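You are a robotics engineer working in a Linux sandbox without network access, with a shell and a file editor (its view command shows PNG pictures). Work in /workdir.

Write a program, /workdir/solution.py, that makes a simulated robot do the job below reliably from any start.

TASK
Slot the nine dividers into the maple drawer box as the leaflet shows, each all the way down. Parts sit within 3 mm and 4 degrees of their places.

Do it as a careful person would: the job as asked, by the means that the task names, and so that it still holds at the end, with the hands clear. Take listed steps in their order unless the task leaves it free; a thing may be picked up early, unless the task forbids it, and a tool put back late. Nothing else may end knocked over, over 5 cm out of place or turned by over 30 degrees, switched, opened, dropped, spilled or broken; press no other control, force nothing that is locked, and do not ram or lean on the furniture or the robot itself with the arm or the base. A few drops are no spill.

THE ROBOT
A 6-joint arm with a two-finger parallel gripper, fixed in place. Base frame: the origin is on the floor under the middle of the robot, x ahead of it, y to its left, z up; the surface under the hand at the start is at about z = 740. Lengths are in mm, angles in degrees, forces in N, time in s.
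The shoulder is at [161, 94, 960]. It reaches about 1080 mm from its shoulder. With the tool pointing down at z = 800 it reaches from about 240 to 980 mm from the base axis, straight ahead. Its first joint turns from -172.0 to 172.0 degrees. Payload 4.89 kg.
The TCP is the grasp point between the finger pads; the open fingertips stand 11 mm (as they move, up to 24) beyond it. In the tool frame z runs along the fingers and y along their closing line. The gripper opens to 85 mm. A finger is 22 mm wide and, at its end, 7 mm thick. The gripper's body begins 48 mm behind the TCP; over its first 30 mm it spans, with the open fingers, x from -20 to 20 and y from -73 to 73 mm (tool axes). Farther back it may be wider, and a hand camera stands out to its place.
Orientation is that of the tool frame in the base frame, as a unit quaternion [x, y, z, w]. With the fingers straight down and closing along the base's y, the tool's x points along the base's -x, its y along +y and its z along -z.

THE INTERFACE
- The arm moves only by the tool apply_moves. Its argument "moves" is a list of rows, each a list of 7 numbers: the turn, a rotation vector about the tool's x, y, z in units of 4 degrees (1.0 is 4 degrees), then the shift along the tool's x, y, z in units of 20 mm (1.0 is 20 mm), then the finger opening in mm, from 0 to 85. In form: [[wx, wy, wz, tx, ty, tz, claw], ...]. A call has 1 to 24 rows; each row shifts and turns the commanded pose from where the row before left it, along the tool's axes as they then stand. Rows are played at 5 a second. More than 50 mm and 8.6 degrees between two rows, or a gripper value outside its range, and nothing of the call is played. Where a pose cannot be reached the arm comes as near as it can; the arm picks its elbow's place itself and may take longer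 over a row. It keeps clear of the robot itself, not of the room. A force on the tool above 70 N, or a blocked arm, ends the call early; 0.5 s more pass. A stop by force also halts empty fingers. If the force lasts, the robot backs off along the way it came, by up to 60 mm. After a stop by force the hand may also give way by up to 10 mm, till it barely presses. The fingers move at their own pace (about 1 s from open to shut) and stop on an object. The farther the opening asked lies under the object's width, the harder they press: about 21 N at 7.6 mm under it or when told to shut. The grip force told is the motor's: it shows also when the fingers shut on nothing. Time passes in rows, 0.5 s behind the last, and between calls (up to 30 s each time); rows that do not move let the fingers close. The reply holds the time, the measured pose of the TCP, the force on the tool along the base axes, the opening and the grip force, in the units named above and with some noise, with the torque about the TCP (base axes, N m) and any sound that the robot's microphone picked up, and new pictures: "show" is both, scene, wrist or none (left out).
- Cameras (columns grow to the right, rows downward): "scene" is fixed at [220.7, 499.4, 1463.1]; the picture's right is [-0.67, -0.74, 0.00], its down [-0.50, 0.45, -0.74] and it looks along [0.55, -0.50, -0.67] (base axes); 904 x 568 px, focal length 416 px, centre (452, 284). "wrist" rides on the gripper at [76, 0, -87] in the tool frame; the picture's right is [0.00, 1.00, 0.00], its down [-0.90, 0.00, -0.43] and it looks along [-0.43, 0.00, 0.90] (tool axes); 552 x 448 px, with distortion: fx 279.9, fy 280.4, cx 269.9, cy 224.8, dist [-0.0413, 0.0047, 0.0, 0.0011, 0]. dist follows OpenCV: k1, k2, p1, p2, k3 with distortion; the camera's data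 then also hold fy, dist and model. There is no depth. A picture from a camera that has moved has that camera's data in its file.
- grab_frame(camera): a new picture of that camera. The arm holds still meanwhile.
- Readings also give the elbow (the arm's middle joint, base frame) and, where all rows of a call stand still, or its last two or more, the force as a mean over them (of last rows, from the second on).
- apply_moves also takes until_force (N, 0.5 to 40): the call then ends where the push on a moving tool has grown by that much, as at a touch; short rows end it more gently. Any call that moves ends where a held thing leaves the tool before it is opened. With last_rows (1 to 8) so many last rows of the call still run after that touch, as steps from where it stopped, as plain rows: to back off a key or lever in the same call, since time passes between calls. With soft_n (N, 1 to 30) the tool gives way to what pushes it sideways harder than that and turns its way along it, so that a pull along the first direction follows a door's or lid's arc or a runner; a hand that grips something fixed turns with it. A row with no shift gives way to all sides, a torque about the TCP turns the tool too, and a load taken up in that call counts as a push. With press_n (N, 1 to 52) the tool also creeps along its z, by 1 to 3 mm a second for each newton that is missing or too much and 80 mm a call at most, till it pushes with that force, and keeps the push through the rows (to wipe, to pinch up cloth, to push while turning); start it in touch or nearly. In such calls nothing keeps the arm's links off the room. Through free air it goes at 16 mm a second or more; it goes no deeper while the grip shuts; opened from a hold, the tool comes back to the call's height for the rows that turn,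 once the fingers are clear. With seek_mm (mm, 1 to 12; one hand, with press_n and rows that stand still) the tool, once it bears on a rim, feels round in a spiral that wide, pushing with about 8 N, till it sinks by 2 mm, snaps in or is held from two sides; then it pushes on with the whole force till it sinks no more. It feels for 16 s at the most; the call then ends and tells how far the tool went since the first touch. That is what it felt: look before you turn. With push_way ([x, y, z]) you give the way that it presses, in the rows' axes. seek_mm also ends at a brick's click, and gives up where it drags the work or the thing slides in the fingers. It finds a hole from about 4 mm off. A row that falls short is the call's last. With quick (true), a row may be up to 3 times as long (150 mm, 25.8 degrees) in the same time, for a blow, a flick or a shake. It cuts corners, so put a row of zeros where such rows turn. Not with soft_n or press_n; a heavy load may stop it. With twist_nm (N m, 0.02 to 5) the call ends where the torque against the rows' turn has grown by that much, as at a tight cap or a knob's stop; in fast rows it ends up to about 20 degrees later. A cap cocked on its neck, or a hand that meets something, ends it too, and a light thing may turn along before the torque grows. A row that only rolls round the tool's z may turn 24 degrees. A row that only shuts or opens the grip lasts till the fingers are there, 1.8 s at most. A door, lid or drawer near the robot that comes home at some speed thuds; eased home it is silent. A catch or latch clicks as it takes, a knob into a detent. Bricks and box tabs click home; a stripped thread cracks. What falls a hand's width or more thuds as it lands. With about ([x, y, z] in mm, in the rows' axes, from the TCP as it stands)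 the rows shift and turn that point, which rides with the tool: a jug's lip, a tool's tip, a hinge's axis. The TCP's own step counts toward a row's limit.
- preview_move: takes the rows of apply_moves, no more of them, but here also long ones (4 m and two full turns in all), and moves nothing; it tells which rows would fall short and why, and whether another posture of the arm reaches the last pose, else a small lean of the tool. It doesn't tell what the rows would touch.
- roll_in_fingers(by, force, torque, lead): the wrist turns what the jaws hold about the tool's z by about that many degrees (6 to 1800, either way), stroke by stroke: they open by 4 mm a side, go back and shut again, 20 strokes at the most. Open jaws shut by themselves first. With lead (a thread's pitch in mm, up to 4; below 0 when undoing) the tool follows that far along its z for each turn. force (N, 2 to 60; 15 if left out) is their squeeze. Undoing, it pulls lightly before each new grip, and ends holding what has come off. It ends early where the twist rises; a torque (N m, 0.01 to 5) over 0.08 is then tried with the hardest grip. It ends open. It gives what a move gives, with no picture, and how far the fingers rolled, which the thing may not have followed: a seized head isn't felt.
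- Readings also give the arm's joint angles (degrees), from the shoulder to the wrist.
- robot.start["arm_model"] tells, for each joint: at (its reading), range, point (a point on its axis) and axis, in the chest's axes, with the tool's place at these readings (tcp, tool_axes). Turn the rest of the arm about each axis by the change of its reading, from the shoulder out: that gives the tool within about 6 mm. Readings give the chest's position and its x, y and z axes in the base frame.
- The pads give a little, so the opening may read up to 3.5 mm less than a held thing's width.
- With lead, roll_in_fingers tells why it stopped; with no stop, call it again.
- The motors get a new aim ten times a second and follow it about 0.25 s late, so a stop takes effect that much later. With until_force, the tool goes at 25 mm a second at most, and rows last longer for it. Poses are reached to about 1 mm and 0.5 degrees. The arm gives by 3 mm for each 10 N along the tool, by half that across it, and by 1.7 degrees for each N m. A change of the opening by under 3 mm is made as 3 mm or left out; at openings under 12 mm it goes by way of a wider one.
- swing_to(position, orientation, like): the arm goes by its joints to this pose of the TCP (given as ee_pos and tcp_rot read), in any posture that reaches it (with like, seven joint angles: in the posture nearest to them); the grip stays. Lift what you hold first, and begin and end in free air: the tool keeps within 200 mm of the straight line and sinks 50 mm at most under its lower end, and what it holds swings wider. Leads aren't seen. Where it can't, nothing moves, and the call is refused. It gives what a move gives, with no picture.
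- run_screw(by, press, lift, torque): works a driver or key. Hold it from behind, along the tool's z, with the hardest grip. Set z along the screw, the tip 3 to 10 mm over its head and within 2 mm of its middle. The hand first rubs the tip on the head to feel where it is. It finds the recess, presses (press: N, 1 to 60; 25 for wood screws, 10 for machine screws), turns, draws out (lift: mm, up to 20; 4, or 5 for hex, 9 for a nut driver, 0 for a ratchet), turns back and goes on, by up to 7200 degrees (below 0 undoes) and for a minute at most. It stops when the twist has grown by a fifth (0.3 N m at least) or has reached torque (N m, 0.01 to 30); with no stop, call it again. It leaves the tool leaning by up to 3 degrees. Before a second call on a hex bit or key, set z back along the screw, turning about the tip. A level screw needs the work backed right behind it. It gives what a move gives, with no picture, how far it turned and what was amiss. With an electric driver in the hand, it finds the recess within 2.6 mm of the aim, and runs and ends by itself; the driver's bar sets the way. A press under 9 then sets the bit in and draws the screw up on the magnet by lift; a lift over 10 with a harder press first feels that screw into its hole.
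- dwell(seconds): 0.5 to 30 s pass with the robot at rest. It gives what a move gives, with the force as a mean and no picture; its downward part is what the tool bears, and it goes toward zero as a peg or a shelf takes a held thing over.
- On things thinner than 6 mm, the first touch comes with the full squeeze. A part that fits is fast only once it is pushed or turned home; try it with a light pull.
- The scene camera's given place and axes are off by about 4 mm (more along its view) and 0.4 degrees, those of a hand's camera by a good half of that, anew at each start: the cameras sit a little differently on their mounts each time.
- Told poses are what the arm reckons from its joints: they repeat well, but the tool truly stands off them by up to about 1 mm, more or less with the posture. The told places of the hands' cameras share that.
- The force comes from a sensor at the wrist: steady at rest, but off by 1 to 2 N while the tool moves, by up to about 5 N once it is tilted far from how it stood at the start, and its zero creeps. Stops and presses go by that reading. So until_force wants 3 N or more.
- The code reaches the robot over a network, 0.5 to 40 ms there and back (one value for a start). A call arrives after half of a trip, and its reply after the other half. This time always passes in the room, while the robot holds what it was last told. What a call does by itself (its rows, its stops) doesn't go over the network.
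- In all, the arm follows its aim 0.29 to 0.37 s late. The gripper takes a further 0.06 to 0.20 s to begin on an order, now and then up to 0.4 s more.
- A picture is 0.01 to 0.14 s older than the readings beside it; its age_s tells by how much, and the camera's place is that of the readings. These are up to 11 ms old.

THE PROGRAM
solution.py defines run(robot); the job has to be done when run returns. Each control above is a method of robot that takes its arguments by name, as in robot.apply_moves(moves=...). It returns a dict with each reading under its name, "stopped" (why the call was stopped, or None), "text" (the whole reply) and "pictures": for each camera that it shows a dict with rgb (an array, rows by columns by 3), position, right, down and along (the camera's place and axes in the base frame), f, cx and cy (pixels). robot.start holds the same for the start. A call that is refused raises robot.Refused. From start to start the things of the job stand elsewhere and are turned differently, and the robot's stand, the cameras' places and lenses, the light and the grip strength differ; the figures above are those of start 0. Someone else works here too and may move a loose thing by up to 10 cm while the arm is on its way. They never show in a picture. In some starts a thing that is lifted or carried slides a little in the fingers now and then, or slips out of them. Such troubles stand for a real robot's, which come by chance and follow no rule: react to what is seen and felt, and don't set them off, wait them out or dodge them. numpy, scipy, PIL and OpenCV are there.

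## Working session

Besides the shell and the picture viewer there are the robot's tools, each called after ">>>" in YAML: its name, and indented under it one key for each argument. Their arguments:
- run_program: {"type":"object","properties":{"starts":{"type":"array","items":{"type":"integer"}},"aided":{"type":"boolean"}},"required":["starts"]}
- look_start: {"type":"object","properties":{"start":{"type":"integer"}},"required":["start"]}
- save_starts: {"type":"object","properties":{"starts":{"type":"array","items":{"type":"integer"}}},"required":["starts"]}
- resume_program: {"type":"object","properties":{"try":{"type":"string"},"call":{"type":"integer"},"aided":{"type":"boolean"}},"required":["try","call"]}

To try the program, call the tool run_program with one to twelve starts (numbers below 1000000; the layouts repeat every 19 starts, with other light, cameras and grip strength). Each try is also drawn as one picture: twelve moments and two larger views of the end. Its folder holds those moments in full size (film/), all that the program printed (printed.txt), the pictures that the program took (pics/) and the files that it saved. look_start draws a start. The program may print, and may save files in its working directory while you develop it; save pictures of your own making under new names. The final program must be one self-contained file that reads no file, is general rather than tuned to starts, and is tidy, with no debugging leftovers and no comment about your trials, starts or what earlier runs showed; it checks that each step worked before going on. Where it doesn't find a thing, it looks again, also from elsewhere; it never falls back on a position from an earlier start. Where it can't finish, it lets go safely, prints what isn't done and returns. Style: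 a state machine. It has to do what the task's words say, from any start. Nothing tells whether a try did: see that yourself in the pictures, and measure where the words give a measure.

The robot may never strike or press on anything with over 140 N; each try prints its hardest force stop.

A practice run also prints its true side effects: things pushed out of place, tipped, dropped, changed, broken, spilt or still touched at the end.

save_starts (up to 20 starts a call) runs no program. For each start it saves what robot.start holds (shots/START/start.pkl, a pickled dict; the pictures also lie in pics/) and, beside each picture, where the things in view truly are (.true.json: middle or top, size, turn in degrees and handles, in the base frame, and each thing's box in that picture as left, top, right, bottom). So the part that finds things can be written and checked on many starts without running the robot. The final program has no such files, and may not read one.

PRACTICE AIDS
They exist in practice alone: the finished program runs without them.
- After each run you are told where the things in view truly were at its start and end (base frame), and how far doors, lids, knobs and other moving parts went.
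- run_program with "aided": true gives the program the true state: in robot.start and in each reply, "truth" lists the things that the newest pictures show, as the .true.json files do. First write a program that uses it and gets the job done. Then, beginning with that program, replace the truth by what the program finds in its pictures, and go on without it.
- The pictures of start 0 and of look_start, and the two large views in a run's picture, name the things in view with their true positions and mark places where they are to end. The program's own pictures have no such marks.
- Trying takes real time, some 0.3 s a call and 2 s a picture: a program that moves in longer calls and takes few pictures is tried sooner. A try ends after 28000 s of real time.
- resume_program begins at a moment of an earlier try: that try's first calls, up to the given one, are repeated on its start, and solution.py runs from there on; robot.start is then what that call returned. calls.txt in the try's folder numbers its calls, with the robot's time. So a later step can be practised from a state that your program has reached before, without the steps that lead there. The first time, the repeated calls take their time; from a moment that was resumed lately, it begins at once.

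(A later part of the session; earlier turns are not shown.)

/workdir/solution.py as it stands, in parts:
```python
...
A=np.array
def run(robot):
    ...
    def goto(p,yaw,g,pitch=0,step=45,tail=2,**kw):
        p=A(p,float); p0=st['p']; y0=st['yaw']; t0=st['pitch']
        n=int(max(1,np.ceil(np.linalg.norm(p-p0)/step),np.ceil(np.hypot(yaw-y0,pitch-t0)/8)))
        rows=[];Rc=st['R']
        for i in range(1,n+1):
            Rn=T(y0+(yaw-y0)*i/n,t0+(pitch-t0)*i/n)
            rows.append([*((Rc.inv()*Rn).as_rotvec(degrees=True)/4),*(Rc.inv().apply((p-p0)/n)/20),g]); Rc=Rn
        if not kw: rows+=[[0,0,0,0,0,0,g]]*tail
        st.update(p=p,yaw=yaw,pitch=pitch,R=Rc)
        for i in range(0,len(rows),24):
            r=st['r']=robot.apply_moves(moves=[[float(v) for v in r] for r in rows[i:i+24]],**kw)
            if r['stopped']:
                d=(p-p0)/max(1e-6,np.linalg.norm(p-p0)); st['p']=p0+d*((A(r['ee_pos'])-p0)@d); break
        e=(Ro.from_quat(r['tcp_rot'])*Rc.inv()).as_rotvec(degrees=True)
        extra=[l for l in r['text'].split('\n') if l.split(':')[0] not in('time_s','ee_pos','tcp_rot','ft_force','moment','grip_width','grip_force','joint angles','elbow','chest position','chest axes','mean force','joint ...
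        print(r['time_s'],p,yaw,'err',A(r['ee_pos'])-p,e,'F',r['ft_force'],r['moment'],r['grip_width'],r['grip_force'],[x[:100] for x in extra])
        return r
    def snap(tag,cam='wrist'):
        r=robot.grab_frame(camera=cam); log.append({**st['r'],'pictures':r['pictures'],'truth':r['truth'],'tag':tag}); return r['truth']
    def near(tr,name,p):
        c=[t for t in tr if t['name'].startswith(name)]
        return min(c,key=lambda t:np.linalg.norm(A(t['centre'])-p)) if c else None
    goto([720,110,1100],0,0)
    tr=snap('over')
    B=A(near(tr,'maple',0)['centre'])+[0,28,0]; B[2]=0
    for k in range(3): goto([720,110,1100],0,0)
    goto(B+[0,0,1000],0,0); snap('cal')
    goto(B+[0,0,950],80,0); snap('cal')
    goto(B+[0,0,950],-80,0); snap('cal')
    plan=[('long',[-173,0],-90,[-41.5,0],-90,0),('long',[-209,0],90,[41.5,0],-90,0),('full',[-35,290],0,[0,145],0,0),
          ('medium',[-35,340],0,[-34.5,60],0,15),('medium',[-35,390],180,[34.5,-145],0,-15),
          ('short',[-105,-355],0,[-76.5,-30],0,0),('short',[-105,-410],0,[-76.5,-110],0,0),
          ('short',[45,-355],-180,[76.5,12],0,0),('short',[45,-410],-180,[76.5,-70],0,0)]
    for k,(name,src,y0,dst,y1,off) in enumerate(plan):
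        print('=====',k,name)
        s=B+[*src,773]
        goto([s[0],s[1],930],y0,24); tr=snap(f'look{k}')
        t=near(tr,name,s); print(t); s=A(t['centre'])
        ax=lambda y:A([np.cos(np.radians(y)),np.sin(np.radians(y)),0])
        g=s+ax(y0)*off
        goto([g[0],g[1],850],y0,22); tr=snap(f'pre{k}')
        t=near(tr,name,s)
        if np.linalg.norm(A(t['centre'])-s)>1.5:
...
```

```bash
cd /workdir; d=$(ls -d runs/* | tail -1); cut -c1-200 $d/printed.txt | sed -n 51,95p | grep -v "^{" | sed 's/stopped in row/ST/' | tail -22
```

```text
102.2 [715.5 170.  905. ] 0 err [0.6 1.2 0. ] [-0.11  0.    0.  ] F [0.7, 0.1, -0.6] [0.0, 0.13, -0.01] 6.1 19.8 []
103.5 [715.5 170.  878. ] 0 err [0.3 1.  0.4] [0. 0. 0.] F [0.5, -0.6, -0.7] [0.08, 0.08, 0.0] 6.1 20.3 []
(array([-13.8,   0. , -31.4]), 0.0, 6)
105.0 [715.5 170.  862. ] 0 err [0.5 0.8 0. ] [-0.11  0.    0.  ] F [1.1, -1.0, -0.6] [-0.05, 0.16, 0.02] 6.1 19.6 []
106.6 [715.5 170.  840. ] 0 err [0.7 0.5 1.7] [-0.11 -0.46  0.11] F [0.6, -0.9, 2.8] [-0.04, -0.11, 0.07] 6.1 19.6 []
107.8 [715.5 170.  806. ] 0 err [ 0.7  0.7 35.2] [-0.23 -0.34  0.23] F [0.7, -0.1, -0.3] [-0.03, 0.08, 0.02] 6.1 19.7 ['ST 3: the force on the tool changed by as much as was asked; the com
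109.9 [715.5 170.  841.2] 0 err [0.1 1.2 0.1] [ 0.23 -0.11  0.23] F [0.6, 0.4, 0.0] [-0.05, 0.08, 0.01] 20.1 0.1 []
111.4 [715.5 170.  930. ] 0 err [0.2 1.2 0.1] [ 0.23 -0.11  0.23] F [0.5, -0.2, -0.8] [0.04, 0.08, -0.02] 20.1 0.1 []
===== 4 medium
117.9 [700. 500. 930.] 180 err [-0.3  0.5  0.3] [-0.11 -0.11  0.  ] F [0.2, -1.5, -0.4] [0.2, 0.02, -0.01] 24.1 0.0 []
119.4 [715. 500. 850.] 180 err [-0.4  1.  -0.2] [-0.11 -0.11  0.  ] F [1.2, -0.1, -0.4] [-0.01, 0.17, 0.0] 20.7 0.1 []
121.0 [715. 500. 803.] 180 err [-0.6  0.9  0.4] [-0.11 -0.11  0.  ] F [0.2, -0.2, -0.1] [0.03, 0.03, 0.01] 20.7 0.1 []
123.2 [715. 500. 803.] 180 err [-0.6  0.8  0.4] [-0.23 -0.11  0.  ] F [0.1, -0.9, 0.2] [0.0, 0.01, 0.01] 6.1 19.7 []
125.0 [715. 500. 905.] 180 err [-0.4  0.9  0.1] [-0.11 -0.11  0.  ] F [0.1, -0.2, -0.6] [0.02, 0.02, -0.02] 6.1 20.2 []
(array([-14.6,   0.1, -30.1]), 0.0, 0)
128.3 [754.5 -35.  905. ] 0 err [-16.4 228.8  -0.3] [ 0.25  0.   77.09] F [0.3, -0.3, -0.1] [0.03, 0.04, -0.02] 0.0 17.0 ['heard: thud', 'ST 14: the held thing left the tool; the commanded
130.3 [754.5 -35.  878. ] 0 err [202.5 195.1  -0.3] [ 0.12 -0.12 77.09] F [0.2, 0.3, 0.3] [-0.06, 0.05, 0.0] 0.0 17.0 ['out of reach, approached as far as the arm can: row 6 (row 6: joint 3 at its end
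(array([-254. ,    6.9,  -67.7]), -2.0, 10)
LOST [{'name': 'long divider', 'centre': [693.0, 108.0, 780.0], 'size': [446.0, 6.0, 56.0], 'yaw': -90.0, 'tilt': 1, 'foot_top_z': [752.0, 808.0]}, {'name': 'long divider', 'centre': [801.0, 114.0, 79
===== 5 short
132.0 [ 630. -245.  930.] 0 err [328.8 401.9 -52.1] [ 0.12 -0.62 77.09] F [1.0, -0.4, -0.8] [0.05, 0.14, 0.0] 24.1 0.0 ['out of reach, approached as far as the arm can: row 1 (row 1: joint 3 at its en
133.6 [ 780. -245.  850.] 0 err [179.8 410.7  22.9] [-0.37 -0.62 77.09] F [0.7, 0.1, -0.1] [-0.03, 0.09, -0.03] 20.7 0.0 ['out of reach, approached as far as the arm can: row 1 (row 1: joint 3 at its 
```

```bash
cd /workdir; python3 - <<'EOF'
s=open('solution.py').read()
i=s.index("    goto([720,110,1100],0,0)\n    tr=snap('over')")
s=s[:i]+'''    def job():
        goto([720,110,1100],0,0)
        tr=snap('over')
        B=np.round((A(near(tr,'maple',0)['centre'])+[0,28,0])/5)*5; B[2]=0
        goto(B+[0,0,1000],0,0); snap('cal')
        goto(B+[0,0,950],80,0); snap('cal')
        goto(B+[0,0,950],-80,0); snap('cal')
        plan=[('long',[-173,0],-90,[-41.5,0],-90,0),('long',[-209,0],90,[41.5,0],-90,0),('full',[-35,290],0,[0,145],0,0),
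              ('medium',[-35,340],0,[-34.5,60],0,15),('medium',[-35,390],180,[34.5,-145],0,-15),
              ('short',[-105,-355],0,[-76.5,-30],0,0),('short',[-105,-410],0,[-76.5,-110],0,0),
              ('short',[45,-355],-180,[76.5,12],0,0),('short',[45,-410],-180,[76.5,-70],0,0)]
        for k,(name,src,y0,dst,y1,off) in enumerate(plan):
            print('=====',k,name)
            s=B+[*src,773]
            goto([s[0],s[1],930],y0,24); tr=snap(f'look{k}')
            t=near(tr,name,s)
            if np.linalg.norm(A(t['centre'])-s)>1.5: print('## ELSEWHERE',s,t)
            s=A(t['centre'])
            ax=lambda y:A([np.cos(np.radians(y)),np.sin(np.radians(y)),0])
            g=s+ax(y0)*off
            goto([g[0],g[1],850],y0,22); tr=snap(f'pre{k}')
            t=near(tr,name,s)
            if np.linalg.norm(A(t['centre'])-s)>1.5:
                print('## MOVED',t); s=A(t['centre']); g=s+ax(y0)*off; goto([g[0],g[1],850],y0,22)
            goto([g[0],g[1],s[2]+18],y0,22)
            r=goto(st['p'],y0,0,tail=5)
            along=(A(r['ee_pos'])-s)@ax(y0)
            def hand(tag):
                tr=snap(f'{tag}{k}'); t=near(tr,name,st['p']); r=st['r']
                e=Ro.from_quat(r['tcp_rot']).inv().apply(A(t['centre'])-r['ee_pos'])-[off,0,18]
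                if np.abs(e).max()>1.8 or t['tilt']: print('## HAND',k,tag,e,t,r['grip_width'],r['time_s'])
                return np.abs(e).max()<1.8 and not t['tilt']
            r=goto([g[0],g[1],885],y0,0)
            if r['stopped'] or r['grip_width']<3: robot.dwell(seconds=1); hand('lost'); snap('lost','scene'); return
            ok=hand('lift')
            d=B+[*dst,0]+ax(y1)*along
            r=goto([d[0],d[1],885],y1,0)
            if r['stopped'] or r['grip_width']<3: robot.dwell(seconds=1); hand('lost'); snap('lost','scene'); return
            r=goto([d[0],d[1],866],y1,0)
            c=d-(A(r['ee_pos'])-st['p']); r=goto([c[0],c[1],863],y1,0,tail=4)
            ok=hand('hover'); snap(f'hovers{k}','scene')
            if not ok: return
            F0=A(r['ft_force'])
            for z in [855,852,849]:
                r=goto([c[0],c[1],z],y1,0,tail=4); F=A(r['ft_force'])-F0; F[2]=0
                if np.linalg.norm(F)>1.8:
                    c=c+F/np.linalg.norm(F)*0.8; print('## shift',k,F); r=goto([c[0],c[1],z],y1,0,tail=4)
            r=goto([c[0],c[1],793],y1,0,step=6,until_force=10)
            tr=snap(f'in{k}'); t=near(tr,name,st['p']-[0,0,18])
            if t['centre'][2]>781 or t['tilt']: print('## STUCK',k,t); return
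            goto(st['p'],y1,20,tail=4)
            goto([d[0],d[1],930],y1,20)
            tr=snap(f'done{k}')
        goto(B+[0,0,1050],0,0); snap('end'); print('## ALL')
    job()
    pickle.dump(log,open('log.pkl','wb'))
    open('full.txt','w').write('\\n'.join(out))
'''
s=s.replace("        print(r['time_s'],p,yaw,","        P(r['time_s'],p,yaw,").replace("    log=[]\n","    log=[]; out=[]\n    def P(*a): out.append(' '.join(map(str,a)))\n").replace("print('=====',k,name)","P('=====',k,name)")
s=s.replace("        return r\n","        if any('heard' in x or 'left' in x or 'reach' in x for x in extra): print('##',out[-1])\n        return r\n",1)
open('solution.py','w').write(s)
EOF
```

```text
(no output)
```

>>> run_program:
  starts: [0,1,2,3,4,8]
  aided: true

```text
start 0: the program ran to its end; ended at 296 s after 209 calls; force stops 0; side effects: none; picture: runs/008_start0/film.png
truly, at the start (base frame, mm): long divider middle [562.0, 110.0, 773.0], turned -90.0 degrees; long divider middle [526.0, 110.0, 773.0], turned 90.0 degrees; full cross divider middle [700.0, 400.0, 773.0], turned 0.0 degrees; medium cross divider middle [700.0, 450.0, 773.0], turned 0.0 degrees; medium cross divider middle [700.0, 500.0, 773.0], turned 0.0 degrees; short cross divider middle [630.0, -245.0, 773.0], turned 0.0 degrees; short cross divider middle [630.0, -300.0, 773.0], turned 0.0 degrees; short cross divider middle [780.0, -245.0, 773.0], turned 0.0 degrees; short cross divider middle [780.0, -300.0, 773.0], turned 0.0 degrees
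truly, at the end (base frame, mm): long divider middle [693.0, 111.0, 780.0], turned -90.0 degrees; long divider middle [777.0, 110.0, 780.0], turned -90.0 degrees; full cross divider middle [735.0, 255.0, 780.0], turned 0.0 degrees; medium cross divider middle [701.0, 170.0, 780.0], turned 0.0 degrees; medium cross divider middle [770.0, -35.0, 780.0], turned -180.0 degrees; short cross divider middle [659.0, 80.0, 780.0], turned 0.0 degrees; short cross divider middle [658.0, -1.0, 780.0], turned 0.0 degrees; short cross divider middle [812.0, 122.0, 780.0], turned 180.0 degrees; short cross divider middle [812.0, 40.0, 780.0], turned -180.0 degrees; maple drawer box middle [735.0, 82.0, 789.0], turned -90.0 degrees; leaflet middle [1076.0, 32.0, 873.0], turned -107.0 degrees
## HAND 1 lift [ 0.62  0.28 -0.3 ] {'name': 'long divider', 'centre': [525.0, 110.0, 867.0], 'size': [446.0, 6.0, 56.0], 'yaw': 90.0, 'tilt': 1, 'foot_top_z': [839.0, 895.0]} 6.1 52.4
## shift 1 [-1.  -1.9  0. ]
## shift 6 [ 1.2 -1.7  0. ]
## ALL

start 1: the program ran to its end; ended at 272 s after 195 calls; force stops 0; side effects: none; picture: runs/008_start1/film.png
truly, at the start (base frame, mm): long divider middle [662.0, 10.0, 773.0], turned -90.0 degrees; long divider middle [626.0, 10.0, 773.0], turned 90.0 degrees; full cross divider middle [800.0, 300.0, 773.0], turned 0.0 degrees; medium cross divider middle [800.0, 350.0, 773.0], turned 0.0 degrees; medium cross divider middle [800.0, 400.0, 773.0], turned 0.0 degrees; short cross divider middle [730.0, -345.0, 773.0], turned 0.0 degrees; short cross divider middle [730.0, -400.0, 773.0], turned 0.0 degrees; short cross divider middle [880.0, -345.0, 773.0], turned 0.0 degrees; short cross divider middle [880.0, -400.0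, 773.0], turned 0.0 degrees; maple drawer box middle [835.0, -18.0, 789.0], turned -90.0 degrees
truly, at the end (base frame, mm): long divider middle [794.0, 10.0, 780.0], turned -90.0 degrees; long divider middle [877.0, 10.0, 780.0], turned -90.0 degrees; full cross divider middle [835.0, 155.0, 780.0], turned 0.0 degrees; medium cross divider middle [801.0, 70.0, 780.0], turned 0.0 degrees; medium cross divider middle [870.0, -135.0, 780.0], turned -180.0 degrees; short cross divider middle [759.0, -20.0, 780.0], turned 0.0 degrees; short cross divider middle [758.0, -101.0, 780.0], turned 0.0 degrees; short cross divider middle [912.0, 22.0, 780.0], turned 180.0 degrees; short cross divider middle [880.0, -400.0, 773.0], turned 0.0 degrees; maple drawer box middle [835.0, -18.0, 789.0], turned -90.0 degrees; shelf liner carton middle [1240.0, -530.0, 780.0], turned -83.0 degrees; leaflet middle [1164.0, -61.0, 873.0], turned -94.0 degrees
## HAND 1 lift [-0.05 -0.55  0.2 ] {'name': 'long divider', 'centre': [626.0, 10.0, 867.0], 'size': [446.0, 6.0, 56.0], 'yaw': 90.0, 'tilt': 1, 'foot_top_z': [839.0, 895.0]} 5.9 52.2
## shift 6 [-1.1 -2.   0. ]
## shift 6 [ 0.3 -1.9  0. ]
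## HAND 8 lost [-5.25 26.9  93.  ] {'name': 'short cross divider', 'centre': [880.0, -400.0, 773.0], 'size': [97.0, 6.0, 56.0], 'yaw': 0.0, 'tilt': 0, 'foot_top_z': [745.0, 801.0]} 0.0 270.4

start 2: the program ran to its end; ended at 284 s after 210 calls; force stops 0; side effects: none; picture: runs/008_start2/film.png
truly, at the start (base frame, mm): long divider middle [612.0, 160.0, 773.0], turned -90.0 degrees; long divider middle [576.0, 160.0, 773.0], turned 90.0 degrees; full cross divider middle [750.0, 450.0, 773.0], turned 0.0 degrees; medium cross divider middle [750.0, 500.0, 773.0], turned 0.0 degrees; medium cross divider middle [750.0, 550.0, 773.0], turned 0.0 degrees; short cross divider middle [680.0, -195.0, 773.0], turned 0.0 degrees; short cross divider middle [680.0, -250.0, 773.0], turned 0.0 degrees; short cross divider middle [830.0, -195.0, 773.0], turned 0.0 degrees; short cross divider middle [830.0, -250.0, 773.0], turned 0.0 degrees; maple drawer box middle [785.0, 132.0, 789.0], turned -90.0 degrees
truly, at the end (base frame, mm): long divider middle [743.0, 160.0, 780.0], turned -90.0 degrees; long divider middle [828.0, 160.0, 780.0], turned -90.0 degrees; full cross divider middle [785.0, 306.0, 780.0], turned 0.0 degrees; medium cross divider middle [751.0, 221.0, 780.0], turned 0.0 degrees; medium cross divider middle [820.0, 15.0, 780.0], turned -180.0 degrees; short cross divider middle [708.0, 130.0, 780.0], turned 0.0 degrees; short cross divider middle [708.0, 49.0, 780.0], turned 0.0 degrees; short cross divider middle [862.0, 172.0, 780.0], turned 180.0 degrees; short cross divider middle [862.0, 90.0, 780.0], turned 180.0 degrees; maple drawer box middle [785.0, 132.0, 789.0], turned -90.0 degrees; leaflet middle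 [1102.0, 170.0, 873.0], turned -104.0 degrees
## shift 0 [-1.8  0.1  0. ]
## shift 6 [ 0.1 -1.9  0. ]
## shift 7 [-4.  -0.5  0. ]
## ALL

start 3: the program ran to its end; ended at 293 s after 209 calls; force stops 0; side effects: none; picture: runs/008_start3/film.png
truly, at the start (base frame, mm): long divider middle [512.0, 160.0, 773.0], turned -90.0 degrees; long divider middle [476.0, 160.0, 773.0], turned 90.0 degrees; full cross divider middle [650.0, 450.0, 773.0], turned 0.0 degrees; medium cross divider middle [650.0, 500.0, 773.0], turned 0.0 degrees; medium cross divider middle [650.0, 550.0, 773.0], turned 0.0 degrees; short cross divider middle [580.0, -195.0, 773.0], turned 0.0 degrees; short cross divider middle [580.0, -250.0, 773.0], turned 0.0 degrees; short cross divider middle [730.0, -195.0, 773.0], turned 0.0 degrees; short cross divider middle [730.0, -250.0, 773.0], turned 0.0 degrees
truly, at the end (base frame, mm): long divider middle [643.0, 160.0, 780.0], turned -90.0 degrees; long divider middle [727.0, 161.0, 780.0], turned -90.0 degrees; full cross divider middle [685.0, 305.0, 780.0], turned 0.0 degrees; medium cross divider middle [651.0, 220.0, 780.0], turned 0.0 degrees; medium cross divider middle [719.0, 15.0, 780.0], turned 180.0 degrees; short cross divider middle [609.0, 130.0, 780.0], turned 0.0 degrees; short cross divider middle [608.0, 48.0, 780.0], turned 0.0 degrees; short cross divider middle [761.0, 172.0, 780.0], turned 180.0 degrees; short cross divider middle [761.0, 90.0, 780.0], turned 180.0 degrees; maple drawer box middle [685.0, 132.0, 789.0], turned -90.0 degrees; leaflet middle [1074.0, 191.0, 873.0], turned -81.0 degrees
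## shift 6 [ 0.  -2.1  0. ]
## shift 6 [-0.3 -2.1  0. ]
## ALL

start 4: the program ran to its end; ended at 282 s after 207 calls; force stops 0; side effects: none; picture: runs/008_start4/film.png
truly, at the start (base frame, mm): long divider middle [662.0, 60.0, 773.0], turned -90.0 degrees; long divider middle [626.0, 60.0, 773.0], turned 90.0 degrees; full cross divider middle [800.0, 350.0, 773.0], turned 0.0 degrees; medium cross divider middle [800.0, 400.0, 773.0], turned 0.0 degrees; medium cross divider middle [800.0, 450.0, 773.0], turned 0.0 degrees; short cross divider middle [730.0, -295.0, 773.0], turned 0.0 degrees; short cross divider middle [730.0, -350.0, 773.0], turned 0.0 degrees; short cross divider middle [880.0, -295.0, 773.0], turned 0.0 degrees; short cross divider middle [880.0, -350.0, 773.0], turned 0.0 degrees
truly, at the end (base frame, mm): long divider middle [793.0, 61.0, 780.0], turned -90.0 degrees; long divider middle [877.0, 60.0, 780.0], turned -90.0 degrees; full cross divider middle [835.0, 205.0, 780.0], turned 0.0 degrees; medium cross divider middle [801.0, 120.0, 780.0], turned 0.0 degrees; medium cross divider middle [869.0, -85.0, 780.0], turned 180.0 degrees; short cross divider middle [759.0, 31.0, 780.0], turned 0.0 degrees; short cross divider middle [758.0, -51.0, 780.0], turned 0.0 degrees; short cross divider middle [912.0, 72.0, 780.0], turned 180.0 degrees; short cross divider middle [912.0, -10.0, 780.0], turned 180.0 degrees; maple drawer box middle [835.0, 32.0, 789.0], turned -90.0 degrees; leaflet middle [1158.0, 44.0, 873.0], turned -72.0 degrees
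## ALL

start 8: the program ran to its end; ended at 60 s after 44 calls; force stops 0; side effects: org long1 is still touched; picture: runs/008_start8/film.png
truly, at the start (base frame, mm): long divider middle [712.0, 110.0, 773.0], turned -90.0 degrees; long divider middle [676.0, 110.0, 773.0], turned 90.0 degrees; full cross divider middle [850.0, 400.0, 773.0], turned 0.0 degrees; medium cross divider middle [850.0, 450.0, 773.0], turned 0.0 degrees; medium cross divider middle [850.0, 500.0, 773.0], turned 0.0 degrees; short cross divider middle [780.0, -245.0, 773.0], turned 0.0 degrees; short cross divider middle [780.0, -300.0, 773.0], turned 0.0 degrees; short cross divider middle [930.0, -245.0, 773.0], turned 0.0 degrees; short cross divider middle [930.0, -300.0, 773.0], turned 0.0 degrees
truly, at the end (base frame, mm): long divider middle [843.0, 110.0, 780.0], turned -90.0 degrees; long divider middle [926.0, 111.0, 845.0], turned -90.0 degrees; full cross divider middle [850.0, 400.0, 773.0], turned 0.0 degrees; medium cross divider middle [850.0, 450.0, 773.0], turned 0.0 degrees; medium cross divider middle [850.0, 500.0, 773.0], turned 0.0 degrees; short cross divider middle [930.0, -245.0, 773.0], turned 0.0 degrees; short cross divider middle [930.0, -300.0, 773.0], turned 0.0 degrees; maple drawer box middle [885.0, 82.0, 789.0], turned -90.0 degrees; leaflet middle [1179.0, 29.0, 873.0], turned -82.0 degrees
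## HAND 1 hover [ 2.15 -0.39 -0.59] {'name': 'long divider', 'centre': [926.0, 111.0, 845.0], 'size': [446.0, 6.0, 56.0], 'yaw': -90.0, 'tilt': 0, 'foot_top_z': [816.0, 873.0]} 6.0 60.4
```

```bash
cd /workdir; tail -12 runs/008_start1/full.txt | cut -c1-260; echo; tail -12 runs/008_start8/full.txt | cut -c1-200; echo;  sed -n 5,20p runs/008_start4/full.txt | cut -c1-200
```

```text
246.9 [913.3  22.1 855. ] 0 err [-0.7 -0.6 -0.4] [ 0.11 -0.11  0.  ] F [1.1, -0.5, 0.5] [0.07, 0.18, 0.02] 5.9 22.8 []
248.6 [913.3  22.1 852. ] 0 err [-0.4 -0.4 -0.3] [ 0.11 -0.11  0.  ] F [1.1, 0.2, 1.5] [-0.04, 0.17, 0.01] 5.9 22.5 []
250.3 [913.3  22.1 849. ] 0 err [-0.5 -0.5 -0.5] [ 0.11 -0.11  0.  ] F [1.0, -0.3, 0.5] [0.03, 0.16, 0.01] 5.9 23.0 []
253.6 [913.3  22.1 793. ] 0 err [-0.8 -0.5  4.8] [ 0.11 -0.11  0.  ] F [0.5, -0.6, 1.2] [0.1, 0.07, 0.02] 5.9 22.9 ['stopped in row 10: the force on the tool changed by as much as was asked; the commanded pose now lie']
255.6 [913.3  22.1 797.8] 0 err [-0.8 -0.5  0. ] [ 0.11 -0.11  0.  ] F [0.6, -0.5, 0.2] [0.06, 0.09, 0.01] 19.9 0.0 []
257.2 [912.6  22.  930. ] 0 err [-0.3  0.  -0.1] [ 0.11 -0.11  0.  ] F [1.1, -0.5, 0.1] [0.05, 0.19, -0.01] 19.9 0.1 []
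===== 8 short
263.3 [ 880. -400.  930.] -180 err [-0.1 28.2 -0.9] [-0.23 -0.23 11.71] F [1.0, -0.2, 0.2] [0.02, 0.16, 0.0] 24.1 0.1 []
264.8 [ 880. -400.  850.] -180 err [-0.1 28.  -0.3] [-0.23 -0.23 11.71] F [0.6, -1.0, 0.7] [0.14, 0.11, 0.0] 20.7 0.0 []
266.4 [ 880. -400.  791.] -180 err [ 0.5 28.8 -0.4] [-0.23 -0.23 11.71] F [1.0, -0.7, 1.2] [0.09, 0.16, 0.01] 20.7 0.0 []
268.6 [ 880. -400.  791.] -180 err [ 0.  27.7 -0.4] [-0.23 -0.23 11.71] F [1.1, -0.3, 0.7] [0.03, 0.17, 0.0] 0.0 19.4 []
270.4 [ 880. -400.  885.] -180 err [-0.8 27.8 -1.1] [-0.23 -0.23 11.71] F [1.2, -0.5, -0.5] [0.07, 0.19, -0.01] 0.0 19.3 []

34.4 [843.9 109.4 793. ] -90 err [-0.6  1.2  5.5] [-0.    0.16  0.16] F [-0.3, 0.1, 1.3] [0.01, -0.04, -0.03] 6.0 41.6 ['stopped in row 10: the force on the tool changed by as much as was asked; the c
36.5 [843.9 109.4 798.5] -90 err [-0.6  1.2  0. ] [-0.    0.16  0.16] F [-0.4, -0.3, 1.1] [0.06, -0.08, 0.0] 20.0 0.1 []
38.1 [843.5 110.8 930. ] -90 err [-0.1  1.  -0.2] [-0.    0.16  0.16] F [-0.4, 0.3, -0.1] [-0.04, -0.06, 0.03] 20.0 0.1 []
===== 1 long
44.4 [676. 110. 930.] 90 err [ 0.   0.8 -0.5] [-0.16  0.    0.32] F [0.1, 0.2, 0.2] [-0.03, -0.02, 0.01] 24.0 0.1 []
45.8 [676. 110. 850.] 90 err [ 0.   0.9 -0.7] [-0.16  0.    0.32] F [-0.2, 0.1, 0.1] [0.0, -0.05, 0.03] 20.8 0.1 []
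47.2 [676. 110. 791.] 90 err [-0.4  1.5 -0.6] [-0.16  0.    0.32] F [0.0, -0.2, 0.4] [0.03, -0.02, 0.02] 20.8 0.0 []
49.6 [676. 110. 791.] 90 err [-0.3  1.5 -0.5] [-0.16  0.    0.16] F [0.2, 0.0, 0.5] [0.0, -0.09, -0.05] 6.0 41.8 []
51.3 [676. 110. 885.] 90 err [-0.6  0.7 -0.8] [-0.16  0.    0.32] F [0.0, 0.0, -1.2] [-0.01, -0.02, 0.02] 6.0 42.3 []
57.5 [926.5 108.5 885. ] -90 err [-0.6  1.3 -0.9] [0.16 0.   0.16] F [-0.4, 0.1, -1.1] [-0.03, -0.08, 0.01] 6.0 42.2 []
58.7 [926.5 108.5 866. ] -90 err [-0.2  1.8 -0.2] [0.16 0.   0.16] F [-0.3, 0.4, -0.8] [-0.07, -0.06, 0.03] 6.0 42.2 []
60.4 [926.7 106.7 863. ] -90 err [-0.3  2.1 -0.6] [0.16 0.   0.16] F [0.0, 0.0, -0.4] [0.02, -0.01, 0.01] 6.0 42.1 []

===== 0 long
15.0 [662.  60. 930.] -90 err [-0.4 -0.4  0.4] [ 0.   -0.16 -0.16] F [0.3, 0.0, 0.1] [0.01, 0.07, 0.0] 23.9 0.1 []
16.5 [662.  60. 850.] -90 err [-0.2 -0.3 -0.1] [ 0.   -0.16 -0.16] F [0.0, 0.3, 0.7] [-0.04, 0.0, 0.0] 20.7 0.0 []
17.9 [662.  60. 791.] -90 err [ 0.2 -0.3  0. ] [ 0.   -0.16 -0.16] F [0.3, 0.4, 0.6] [-0.05, 0.05, 0.0] 20.7 0.1 []
20.4 [662.  60. 791.] -90 err [ 0.2 -0.3  0. ] [ 0.   -0.16 -0.08] F [0.1, 0.4, 0.6] [-0.08, 0.04, 0.03] 6.1 36.9 []
22.0 [662.  60. 885.] -90 err [ 0.4 -0.2  0.3] [ 0.08 -0.08 -0.16] F [-0.2, -0.3, -1.0] [0.02, -0.02, -0.02] 6.1 36.3 []
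23.6 [793.5  59.7 885. ] -90 err [-0.1 -0.5  0.4] [ 0.08 -0.08 -0.16] F [0.0, -0.1, -1.2] [-0.01, 0.02, 0.01] 6.1 36.5 []
24.9 [793.5  59.7 866. ] -90 err [-0.4 -0.5  0.4] [ 0.08 -0.08 -0.16] F [-0.6, 0.2, -0.6] [-0.01, -0.06, -0.01] 6.1 37.5 []
26.5 [793.9  60.2 863. ] -90 err [ 0.  -0.2  0. ] [ 0.08 -0.08 -0.16] F [0.1, 0.6, -0.5] [-0.08, 0.0, -0.01] 6.1 37.0 []
28.1 [793.9  60.2 855. ] -90 err [ 0.1 -0.4  0.6] [ 0.08 -0.08 -0.16] F [0.0, 0.0, -0.6] [-0.01, 0.01, -0.01] 6.1 37.1 []
29.8 [793.9  60.2 852. ] -90 err [ 0.3 -0.2  0.4] [ 0.   -0.16 -0.  ] F [-0.2, 0.2, -1.1] [0.02, 0.03, 0.07] 6.1 36.4 []
31.4 [793.9  60.2 849. ] -90 err [-0.2 -0.2  0.1] [ 0.16  0.   -0.  ] F [-1.2, 0.0, -0.8] [-0.01, 0.1, 0.07] 6.1 37.1 []
34.5 [793.9  60.2 793. ] -90 err [-0.4 -0.3  5. ] [-0.08 -0.08 -0.  ] F [0.0, 0.3, 0.2] [-0.07, 0.02, 0.07] 6.1 37.1 ['stopped in row 10: the force on the tool changed by as much as was asked; the com
36.6 [793.9  60.2 798. ] -90 err [-0.4 -0.3  0. ] [-0.08 -0.08 -0.  ] F [0.0, 0.3, 0.3] [-0.07, 0.03, 0.0] 19.9 0.2 []
38.2 [793.5  59.7 930. ] -90 err [-0.4  0.   0.3] [-0.08 -0.08 -0.  ] F [0.3, 0.3, -0.7] [-0.05, 0.05, -0.02] 19.9 0.2 []
===== 1 long
```

>>> run_program:
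  starts: [5,6,7,9,10,11,12,13]
  aided: true

```text
start 5: the program ran to its end; ended at 157 s after 111 calls; force stops 0; side effects: org cross2 is still touched; picture: runs/009_start5/film.png
truly, at the start (base frame, mm): long divider middle [612.0, 110.0, 773.0], turned -90.0 degrees; long divider middle [576.0, 110.0, 773.0], turned 90.0 degrees; full cross divider middle [750.0, 400.0, 773.0], turned 0.0 degrees; medium cross divider middle [750.0, 450.0, 773.0], turned 0.0 degrees; medium cross divider middle [750.0, 500.0, 773.0], turned 0.0 degrees; short cross divider middle [680.0, -245.0, 773.0], turned 0.0 degrees; short cross divider middle [680.0, -300.0, 773.0], turned 0.0 degrees; short cross divider middle [830.0, -245.0, 773.0], turned 0.0 degrees; short cross divider middle [830.0, -300.0, 773.0], turned 0.0 degrees
truly, at the end (base frame, mm): long divider middle [744.0, 109.0, 780.0], turned -90.0 degrees; long divider middle [827.0, 110.0, 780.0], turned -90.0 degrees; full cross divider middle [785.0, 254.0, 780.0], turned 0.0 degrees; medium cross divider middle [751.0, 170.0, 780.0], turned 0.0 degrees; medium cross divider middle [820.0, -35.0, 841.0], turned -180.0 degrees; short cross divider middle [680.0, -245.0, 773.0], turned 0.0 degrees; short cross divider middle [680.0, -300.0, 773.0], turned 0.0 degrees; short cross divider middle [830.0, -245.0, 773.0], turned 0.0 degrees; short cross divider middle [830.0, -300.0, 773.0], turned 0.0 degrees; maple drawer box middle [785.0, 82.0, 789.0], turned -90.0 degrees; leaflet middle [1089.0, 175.0, 873.0], turned -91.0 degrees
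## shift 1 [-0.6 -2.7  0. ]
## shift 2 [-0.3 -1.8  0. ]
## HAND 4 hover [-0.56  0.53  3.63] {'name': 'medium cross divider', 'centre': [820.0, -35.0, 841.0], 'size': [181.0, 6.0, 56.0], 'yaw': -180.0, 'tilt': 4, 'foot_top_z': [806.0, 876.0]} 6.1 156.6

start 6: the program ran to its end; ended at 27 s after 21 calls; force stops 0; side effects: org long0 is still touched; picture: runs/009_start6/film.png
truly, at the start (base frame, mm): long divider middle [612.0, 110.0, 773.0], turned -90.0 degrees; long divider middle [576.0, 110.0, 773.0], turned 90.0 degrees; full cross divider middle [750.0, 400.0, 773.0], turned 0.0 degrees; medium cross divider middle [750.0, 450.0, 773.0], turned 0.0 degrees; medium cross divider middle [750.0, 500.0, 773.0], turned 0.0 degrees; short cross divider middle [680.0, -245.0, 773.0], turned 0.0 degrees; short cross divider middle [680.0, -300.0, 773.0], turned 0.0 degrees; short cross divider middle [830.0, -245.0, 773.0], turned 0.0 degrees; short cross divider middle [830.0, -300.0, 773.0], turned 0.0 degrees
truly, at the end (base frame, mm): long divider middle [743.0, 111.0, 842.0], turned -90.0 degrees; long divider middle [576.0, 110.0, 773.0], turned 90.0 degrees; full cross divider middle [750.0, 400.0, 773.0], turned 0.0 degrees; medium cross divider middle [750.0, 450.0, 773.0], turned 0.0 degrees; medium cross divider middle [750.0, 500.0, 773.0], turned 0.0 degrees; short cross divider middle [680.0, -245.0, 773.0], turned 0.0 degrees; short cross divider middle [680.0, -300.0, 773.0], turned 0.0 degrees; short cross divider middle [830.0, -245.0, 773.0], turned 0.0 degrees; short cross divider middle [830.0, -300.0, 773.0], turned 0.0 degrees; maple drawer box middle [785.0, 82.0, 789.0], turned -90.0 degrees; leaflet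 middle [1108.0, 81.0, 873.0], turned -86.0 degrees
## HAND 0 hover [-0.29 -0.43  3.  ] {'name': 'long divider', 'centre': [743.0, 110.0, 842.0], 'size': [446.0, 6.0, 56.0], 'yaw': -90.0, 'tilt': 0, 'foot_top_z': [814.0, 871.0]} 5.9 26.5

start 7: the program ran to its end; ended at 286 s after 208 calls; force stops 0; side effects: none; picture: runs/009_start7/film.png
truly, at the start (base frame, mm): long divider middle [612.0, 110.0, 773.0], turned -90.0 degrees; long divider middle [576.0, 110.0, 773.0], turned 90.0 degrees; full cross divider middle [750.0, 400.0, 773.0], turned 0.0 degrees; medium cross divider middle [750.0, 450.0, 773.0], turned 0.0 degrees; medium cross divider middle [750.0, 500.0, 773.0], turned 0.0 degrees; short cross divider middle [680.0, -245.0, 773.0], turned 0.0 degrees; short cross divider middle [680.0, -300.0, 773.0], turned 0.0 degrees; short cross divider middle [830.0, -245.0, 773.0], turned 0.0 degrees; short cross divider middle [830.0, -300.0, 773.0], turned 0.0 degrees
truly, at the end (base frame, mm): long divider middle [743.0, 110.0, 780.0], turned -90.0 degrees; long divider middle [827.0, 110.0, 780.0], turned -90.0 degrees; full cross divider middle [785.0, 255.0, 780.0], turned 0.0 degrees; medium cross divider middle [751.0, 170.0, 780.0], turned 0.0 degrees; medium cross divider middle [820.0, -35.0, 780.0], turned -180.0 degrees; short cross divider middle [709.0, 80.0, 780.0], turned 0.0 degrees; short cross divider middle [709.0, -1.0, 780.0], turned 0.0 degrees; short cross divider middle [862.0, 122.0, 780.0], turned 180.0 degrees; short cross divider middle [862.0, 40.0, 780.0], turned 180.0 degrees; maple drawer box middle [785.0, 82.0, 789.0], turned -90.0 degrees; leaflet middle [1086.0, 193.0, 873.0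], turned -95.0 degrees
## shift 6 [ 0.  -2.3  0. ]
## ALL

start 9: the program ran to its end; ended at 245 s after 176 calls; force stops 0; side effects: org cross5 is still touched; picture: runs/009_start9/film.png
truly, at the start (base frame, mm): long divider middle [612.0, 160.0, 773.0], turned -90.0 degrees; long divider middle [552.0, 142.0, 768.0], turned 90.0 degrees; full cross divider middle [750.0, 450.0, 773.0], turned 0.0 degrees; medium cross divider middle [750.0, 500.0, 773.0], turned 0.0 degrees; medium cross divider middle [750.0, 550.0, 773.0], turned 0.0 degrees; short cross divider middle [680.0, -195.0, 773.0], turned 0.0 degrees; short cross divider middle [680.0, -250.0, 773.0], turned 0.0 degrees; short cross divider middle [830.0, -195.0, 773.0], turned 0.0 degrees; short cross divider middle [830.0, -250.0, 773.0], turned 0.0 degrees
truly, at the end (base frame, mm): long divider middle [743.0, 161.0, 780.0], turned -90.0 degrees; long divider middle [828.0, 160.0, 780.0], turned -90.0 degrees; full cross divider middle [786.0, 305.0, 780.0], turned 0.0 degrees; medium cross divider middle [751.0, 220.0, 780.0], turned 0.0 degrees; medium cross divider middle [820.0, 15.0, 780.0], turned -180.0 degrees; short cross divider middle [709.0, 130.0, 780.0], turned 0.0 degrees; short cross divider middle [708.0, 49.0, 780.0], turned 0.0 degrees; short cross divider middle [862.0, 172.0, 845.0], turned -180.0 degrees; short cross divider middle [830.0, -250.0, 773.0], turned 0.0 degrees; maple drawer box middle [785.0, 132.0, 789.0], turned -90.0 degrees; leaflet middle [1107.0, 41.0, 873.0], turned -103.0 degrees
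## ELSEWHERE [576. 160. 773.] {'name': 'long divider', 'centre': [552.0, 142.0, 768.0], 'size': [446.0, 6.0, 56.0], 'yaw': 90.0, 'tilt': 0, 'foot_top_z': [740.0, 796.0]}
## shift 1 [-0.1 -2.4  0. ]
## shift 6 [-0.1 -2.1  0. ]
## HAND 7 hover [-2.   -0.04 -0.1 ] {'name': 'short cross divider', 'centre': [862.0, 172.0, 845.0], 'size': [97.0, 6.0, 56.0], 'yaw': -180.0, 'tilt': 0, 'foot_top_z': [817.0, 873.0]} 6.1 245.3

start 10: the program ran to its end; ended at 288 s after 209 calls; force stops 0; side effects: none; picture: runs/009_start10/film.png
truly, at the start (base frame, mm): long divider middle [512.0, 110.0, 773.0], turned -90.0 degrees; long divider middle [476.0, 110.0, 773.0], turned 90.0 degrees; full cross divider middle [650.0, 400.0, 773.0], turned 0.0 degrees; medium cross divider middle [650.0, 450.0, 773.0], turned 0.0 degrees; medium cross divider middle [650.0, 500.0, 773.0], turned 0.0 degrees; short cross divider middle [580.0, -245.0, 773.0], turned 0.0 degrees; short cross divider middle [580.0, -300.0, 773.0], turned 0.0 degrees; short cross divider middle [730.0, -245.0, 773.0], turned 0.0 degrees; short cross divider middle [730.0, -300.0, 773.0], turned 0.0 degrees; maple drawer box middle [685.0, 82.0, 789.0], turned -90.0 degrees
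truly, at the end (base frame, mm): long divider middle [643.0, 110.0, 780.0], turned -90.0 degrees; long divider middle [727.0, 110.0, 780.0], turned -90.0 degrees; full cross divider middle [686.0, 255.0, 780.0], turned 0.0 degrees; medium cross divider middle [651.0, 170.0, 780.0], turned 0.0 degrees; medium cross divider middle [720.0, -35.0, 780.0], turned -180.0 degrees; short cross divider middle [608.0, 80.0, 780.0], turned 0.0 degrees; short cross divider middle [609.0, -1.0, 780.0], turned 0.0 degrees; short cross divider middle [761.0, 122.0, 780.0], turned 180.0 degrees; short cross divider middle [762.0, 40.0, 780.0], turned 180.0 degrees; maple drawer box middle [685.0, 82.0, 789.0], turned -90.0 degrees; leaflet middle [973.0, 177.0, 873.0], turned -85.0 degrees
## shift 6 [ 0.4 -2.3  0. ]
## shift 6 [-0.1 -1.9  0. ]
## ALL

start 11: the program ran to its end; ended at 291 s after 209 calls; force stops 0; side effects: none; picture: runs/009_start11/film.png
truly, at the start (base frame, mm): long divider middle [512.0, 110.0, 773.0], turned -90.0 degrees; long divider middle [476.0, 110.0, 773.0], turned 90.0 degrees; full cross divider middle [650.0, 400.0, 773.0], turned 0.0 degrees; medium cross divider middle [650.0, 450.0, 773.0], turned 0.0 degrees; medium cross divider middle [650.0, 500.0, 773.0], turned 0.0 degrees; short cross divider middle [580.0, -245.0, 773.0], turned 0.0 degrees; short cross divider middle [580.0, -300.0, 773.0], turned 0.0 degrees; short cross divider middle [730.0, -245.0, 773.0], turned 0.0 degrees; short cross divider middle [730.0, -300.0, 773.0], turned 0.0 degrees; maple drawer box middle [685.0, 82.0, 789.0], turned -90.0 degrees
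truly, at the end (base frame, mm): long divider middle [643.0, 110.0, 780.0], turned -90.0 degrees; long divider middle [727.0, 110.0, 780.0], turned -90.0 degrees; full cross divider middle [685.0, 255.0, 780.0], turned 0.0 degrees; medium cross divider middle [651.0, 170.0, 780.0], turned 0.0 degrees; medium cross divider middle [719.0, -35.0, 780.0], turned 180.0 degrees; short cross divider middle [608.0, 80.0, 780.0], turned 0.0 degrees; short cross divider middle [609.0, -1.0, 780.0], turned 0.0 degrees; short cross divider middle [761.0, 122.0, 780.0], turned 180.0 degrees; short cross divider middle [762.0, 40.0, 780.0], turned 180.0 degrees; maple drawer box middle [685.0, 82.0, 789.0], turned -90.0 degrees; leaflet middle [1045.0, 190.0, 873.0], turned -93.0 degrees
## shift 6 [-0.3 -2.4  0. ]
## shift 6 [ 0.5 -2.2  0. ]
## ALL

start 12: the program ran to its end; ended at 83 s after 62 calls; force stops 0; side effects: none; picture: runs/009_start12/film.png
truly, at the start (base frame, mm): long divider middle [562.0, 160.0, 773.0], turned -90.0 degrees; long divider middle [526.0, 160.0, 773.0], turned 90.0 degrees; full cross divider middle [700.0, 450.0, 773.0], turned 0.0 degrees; medium cross divider middle [700.0, 500.0, 773.0], turned 0.0 degrees; medium cross divider middle [700.0, 550.0, 773.0], turned 0.0 degrees; short cross divider middle [630.0, -195.0, 773.0], turned 0.0 degrees; short cross divider middle [630.0, -250.0, 773.0], turned 0.0 degrees; short cross divider middle [780.0, -195.0, 773.0], turned 0.0 degrees; short cross divider middle [780.0, -250.0, 773.0], turned 0.0 degrees; maple drawer box middle [735.0, 132.0, 789.0], turned -90.0 degrees
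truly, at the end (base frame, mm): long divider middle [694.0, 160.0, 780.0], turned -90.0 degrees; long divider middle [776.0, 160.0, 780.0], turned -90.0 degrees; full cross divider middle [700.0, 450.0, 773.0], turned 0.0 degrees; medium cross divider middle [700.0, 500.0, 773.0], turned 0.0 degrees; medium cross divider middle [700.0, 550.0, 773.0], turned 0.0 degrees; short cross divider middle [630.0, -195.0, 773.0], turned 0.0 degrees; short cross divider middle [630.0, -250.0, 773.0], turned 0.0 degrees; short cross divider middle [780.0, -195.0, 773.0], turned 0.0 degrees; short cross divider middle [780.0, -250.0, 773.0], turned 0.0 degrees; maple drawer box middle [735.0, 132.0, 789.0], turned -90.0 degrees
## 81.4 [700. 450. 885.] 0 err [ 0.   0.1 -0.5] [ 0.   -0.23  0.  ] F [0.0, -0.4, 0.4] [0.06, -0.01, -0.01] 0.0 23.6 ['stopped in row 5: the held thing left the tool; the commanded pose is now the measured one']
## HAND 2 lost [ 0.45 -0.1  93.5 ] {'name': 'full cross divider', 'centre': [700.0, 450.0, 773.0], 'size': [250.0, 6.0, 56.0], 'yaw': 0.0, 'tilt': 0, 'foot_top_z': [745.0, 801.0]} 0.0 81.4

start 13: the program ran to its end; ended at 202 s after 149 calls; force stops 0; side effects: none; picture: runs/009_start13/film.png
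truly, at the start (base frame, mm): long divider middle [512.0, 110.0, 773.0], turned -90.0 degrees; long divider middle [476.0, 110.0, 773.0], turned 90.0 degrees; full cross divider middle [650.0, 400.0, 773.0], turned 0.0 degrees; medium cross divider middle [650.0, 450.0, 773.0], turned 0.0 degrees; medium cross divider middle [650.0, 500.0, 773.0], turned 0.0 degrees; short cross divider middle [580.0, -245.0, 773.0], turned 0.0 degrees; short cross divider middle [580.0, -300.0, 773.0], turned 0.0 degrees; short cross divider middle [730.0, -245.0, 773.0], turned 0.0 degrees; short cross divider middle [730.0, -300.0, 773.0], turned 0.0 degrees; maple drawer box middle [685.0, 82.0, 789.0], turned -90.0 degrees
truly, at the end (base frame, mm): long divider middle [643.0, 110.0, 780.0], turned -90.0 degrees; long divider middle [727.0, 110.0, 780.0], turned -90.0 degrees; full cross divider middle [685.0, 255.0, 780.0], turned 0.0 degrees; medium cross divider middle [651.0, 169.0, 780.0], turned 0.0 degrees; medium cross divider middle [720.0, -36.0, 780.0], turned -180.0 degrees; short cross divider middle [609.0, 80.0, 780.0], turned 0.0 degrees; short cross divider middle [625.0, -411.0, 743.0], turned 67.0 degrees; short cross divider middle [730.0, -245.0, 773.0], turned 0.0 degrees; short cross divider middle [730.0, -300.0, 773.0], turned 0.0 degrees; maple drawer box middle [685.0, 82.0, 789.0], turned -90.0 degrees
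## shift 1 [0.7 2.4 0. ]
## 200.7 [ 580. -300.  885.] 0 err [0.5 0.8 0. ] [-0.11 -0.11  0.  ] F [-0.2, 0.2, -0.2] [-0.03, -0.01, -0.01] 0.0 34.2 ['stopped in row 5: the held thing left the tool; the commanded pose is now the measured one']
## HAND 6 lost [ -44.22 -111.52  124.31] {'name': 'short cross divider', 'centre': [625.0, -411.0, 743.0], 'size': [97.0, 6.0, 56.0], 'yaw': 67.0, 'tilt': 90, 'foot_top_z': [740.0, 746.0]} 0.0 200.7
```

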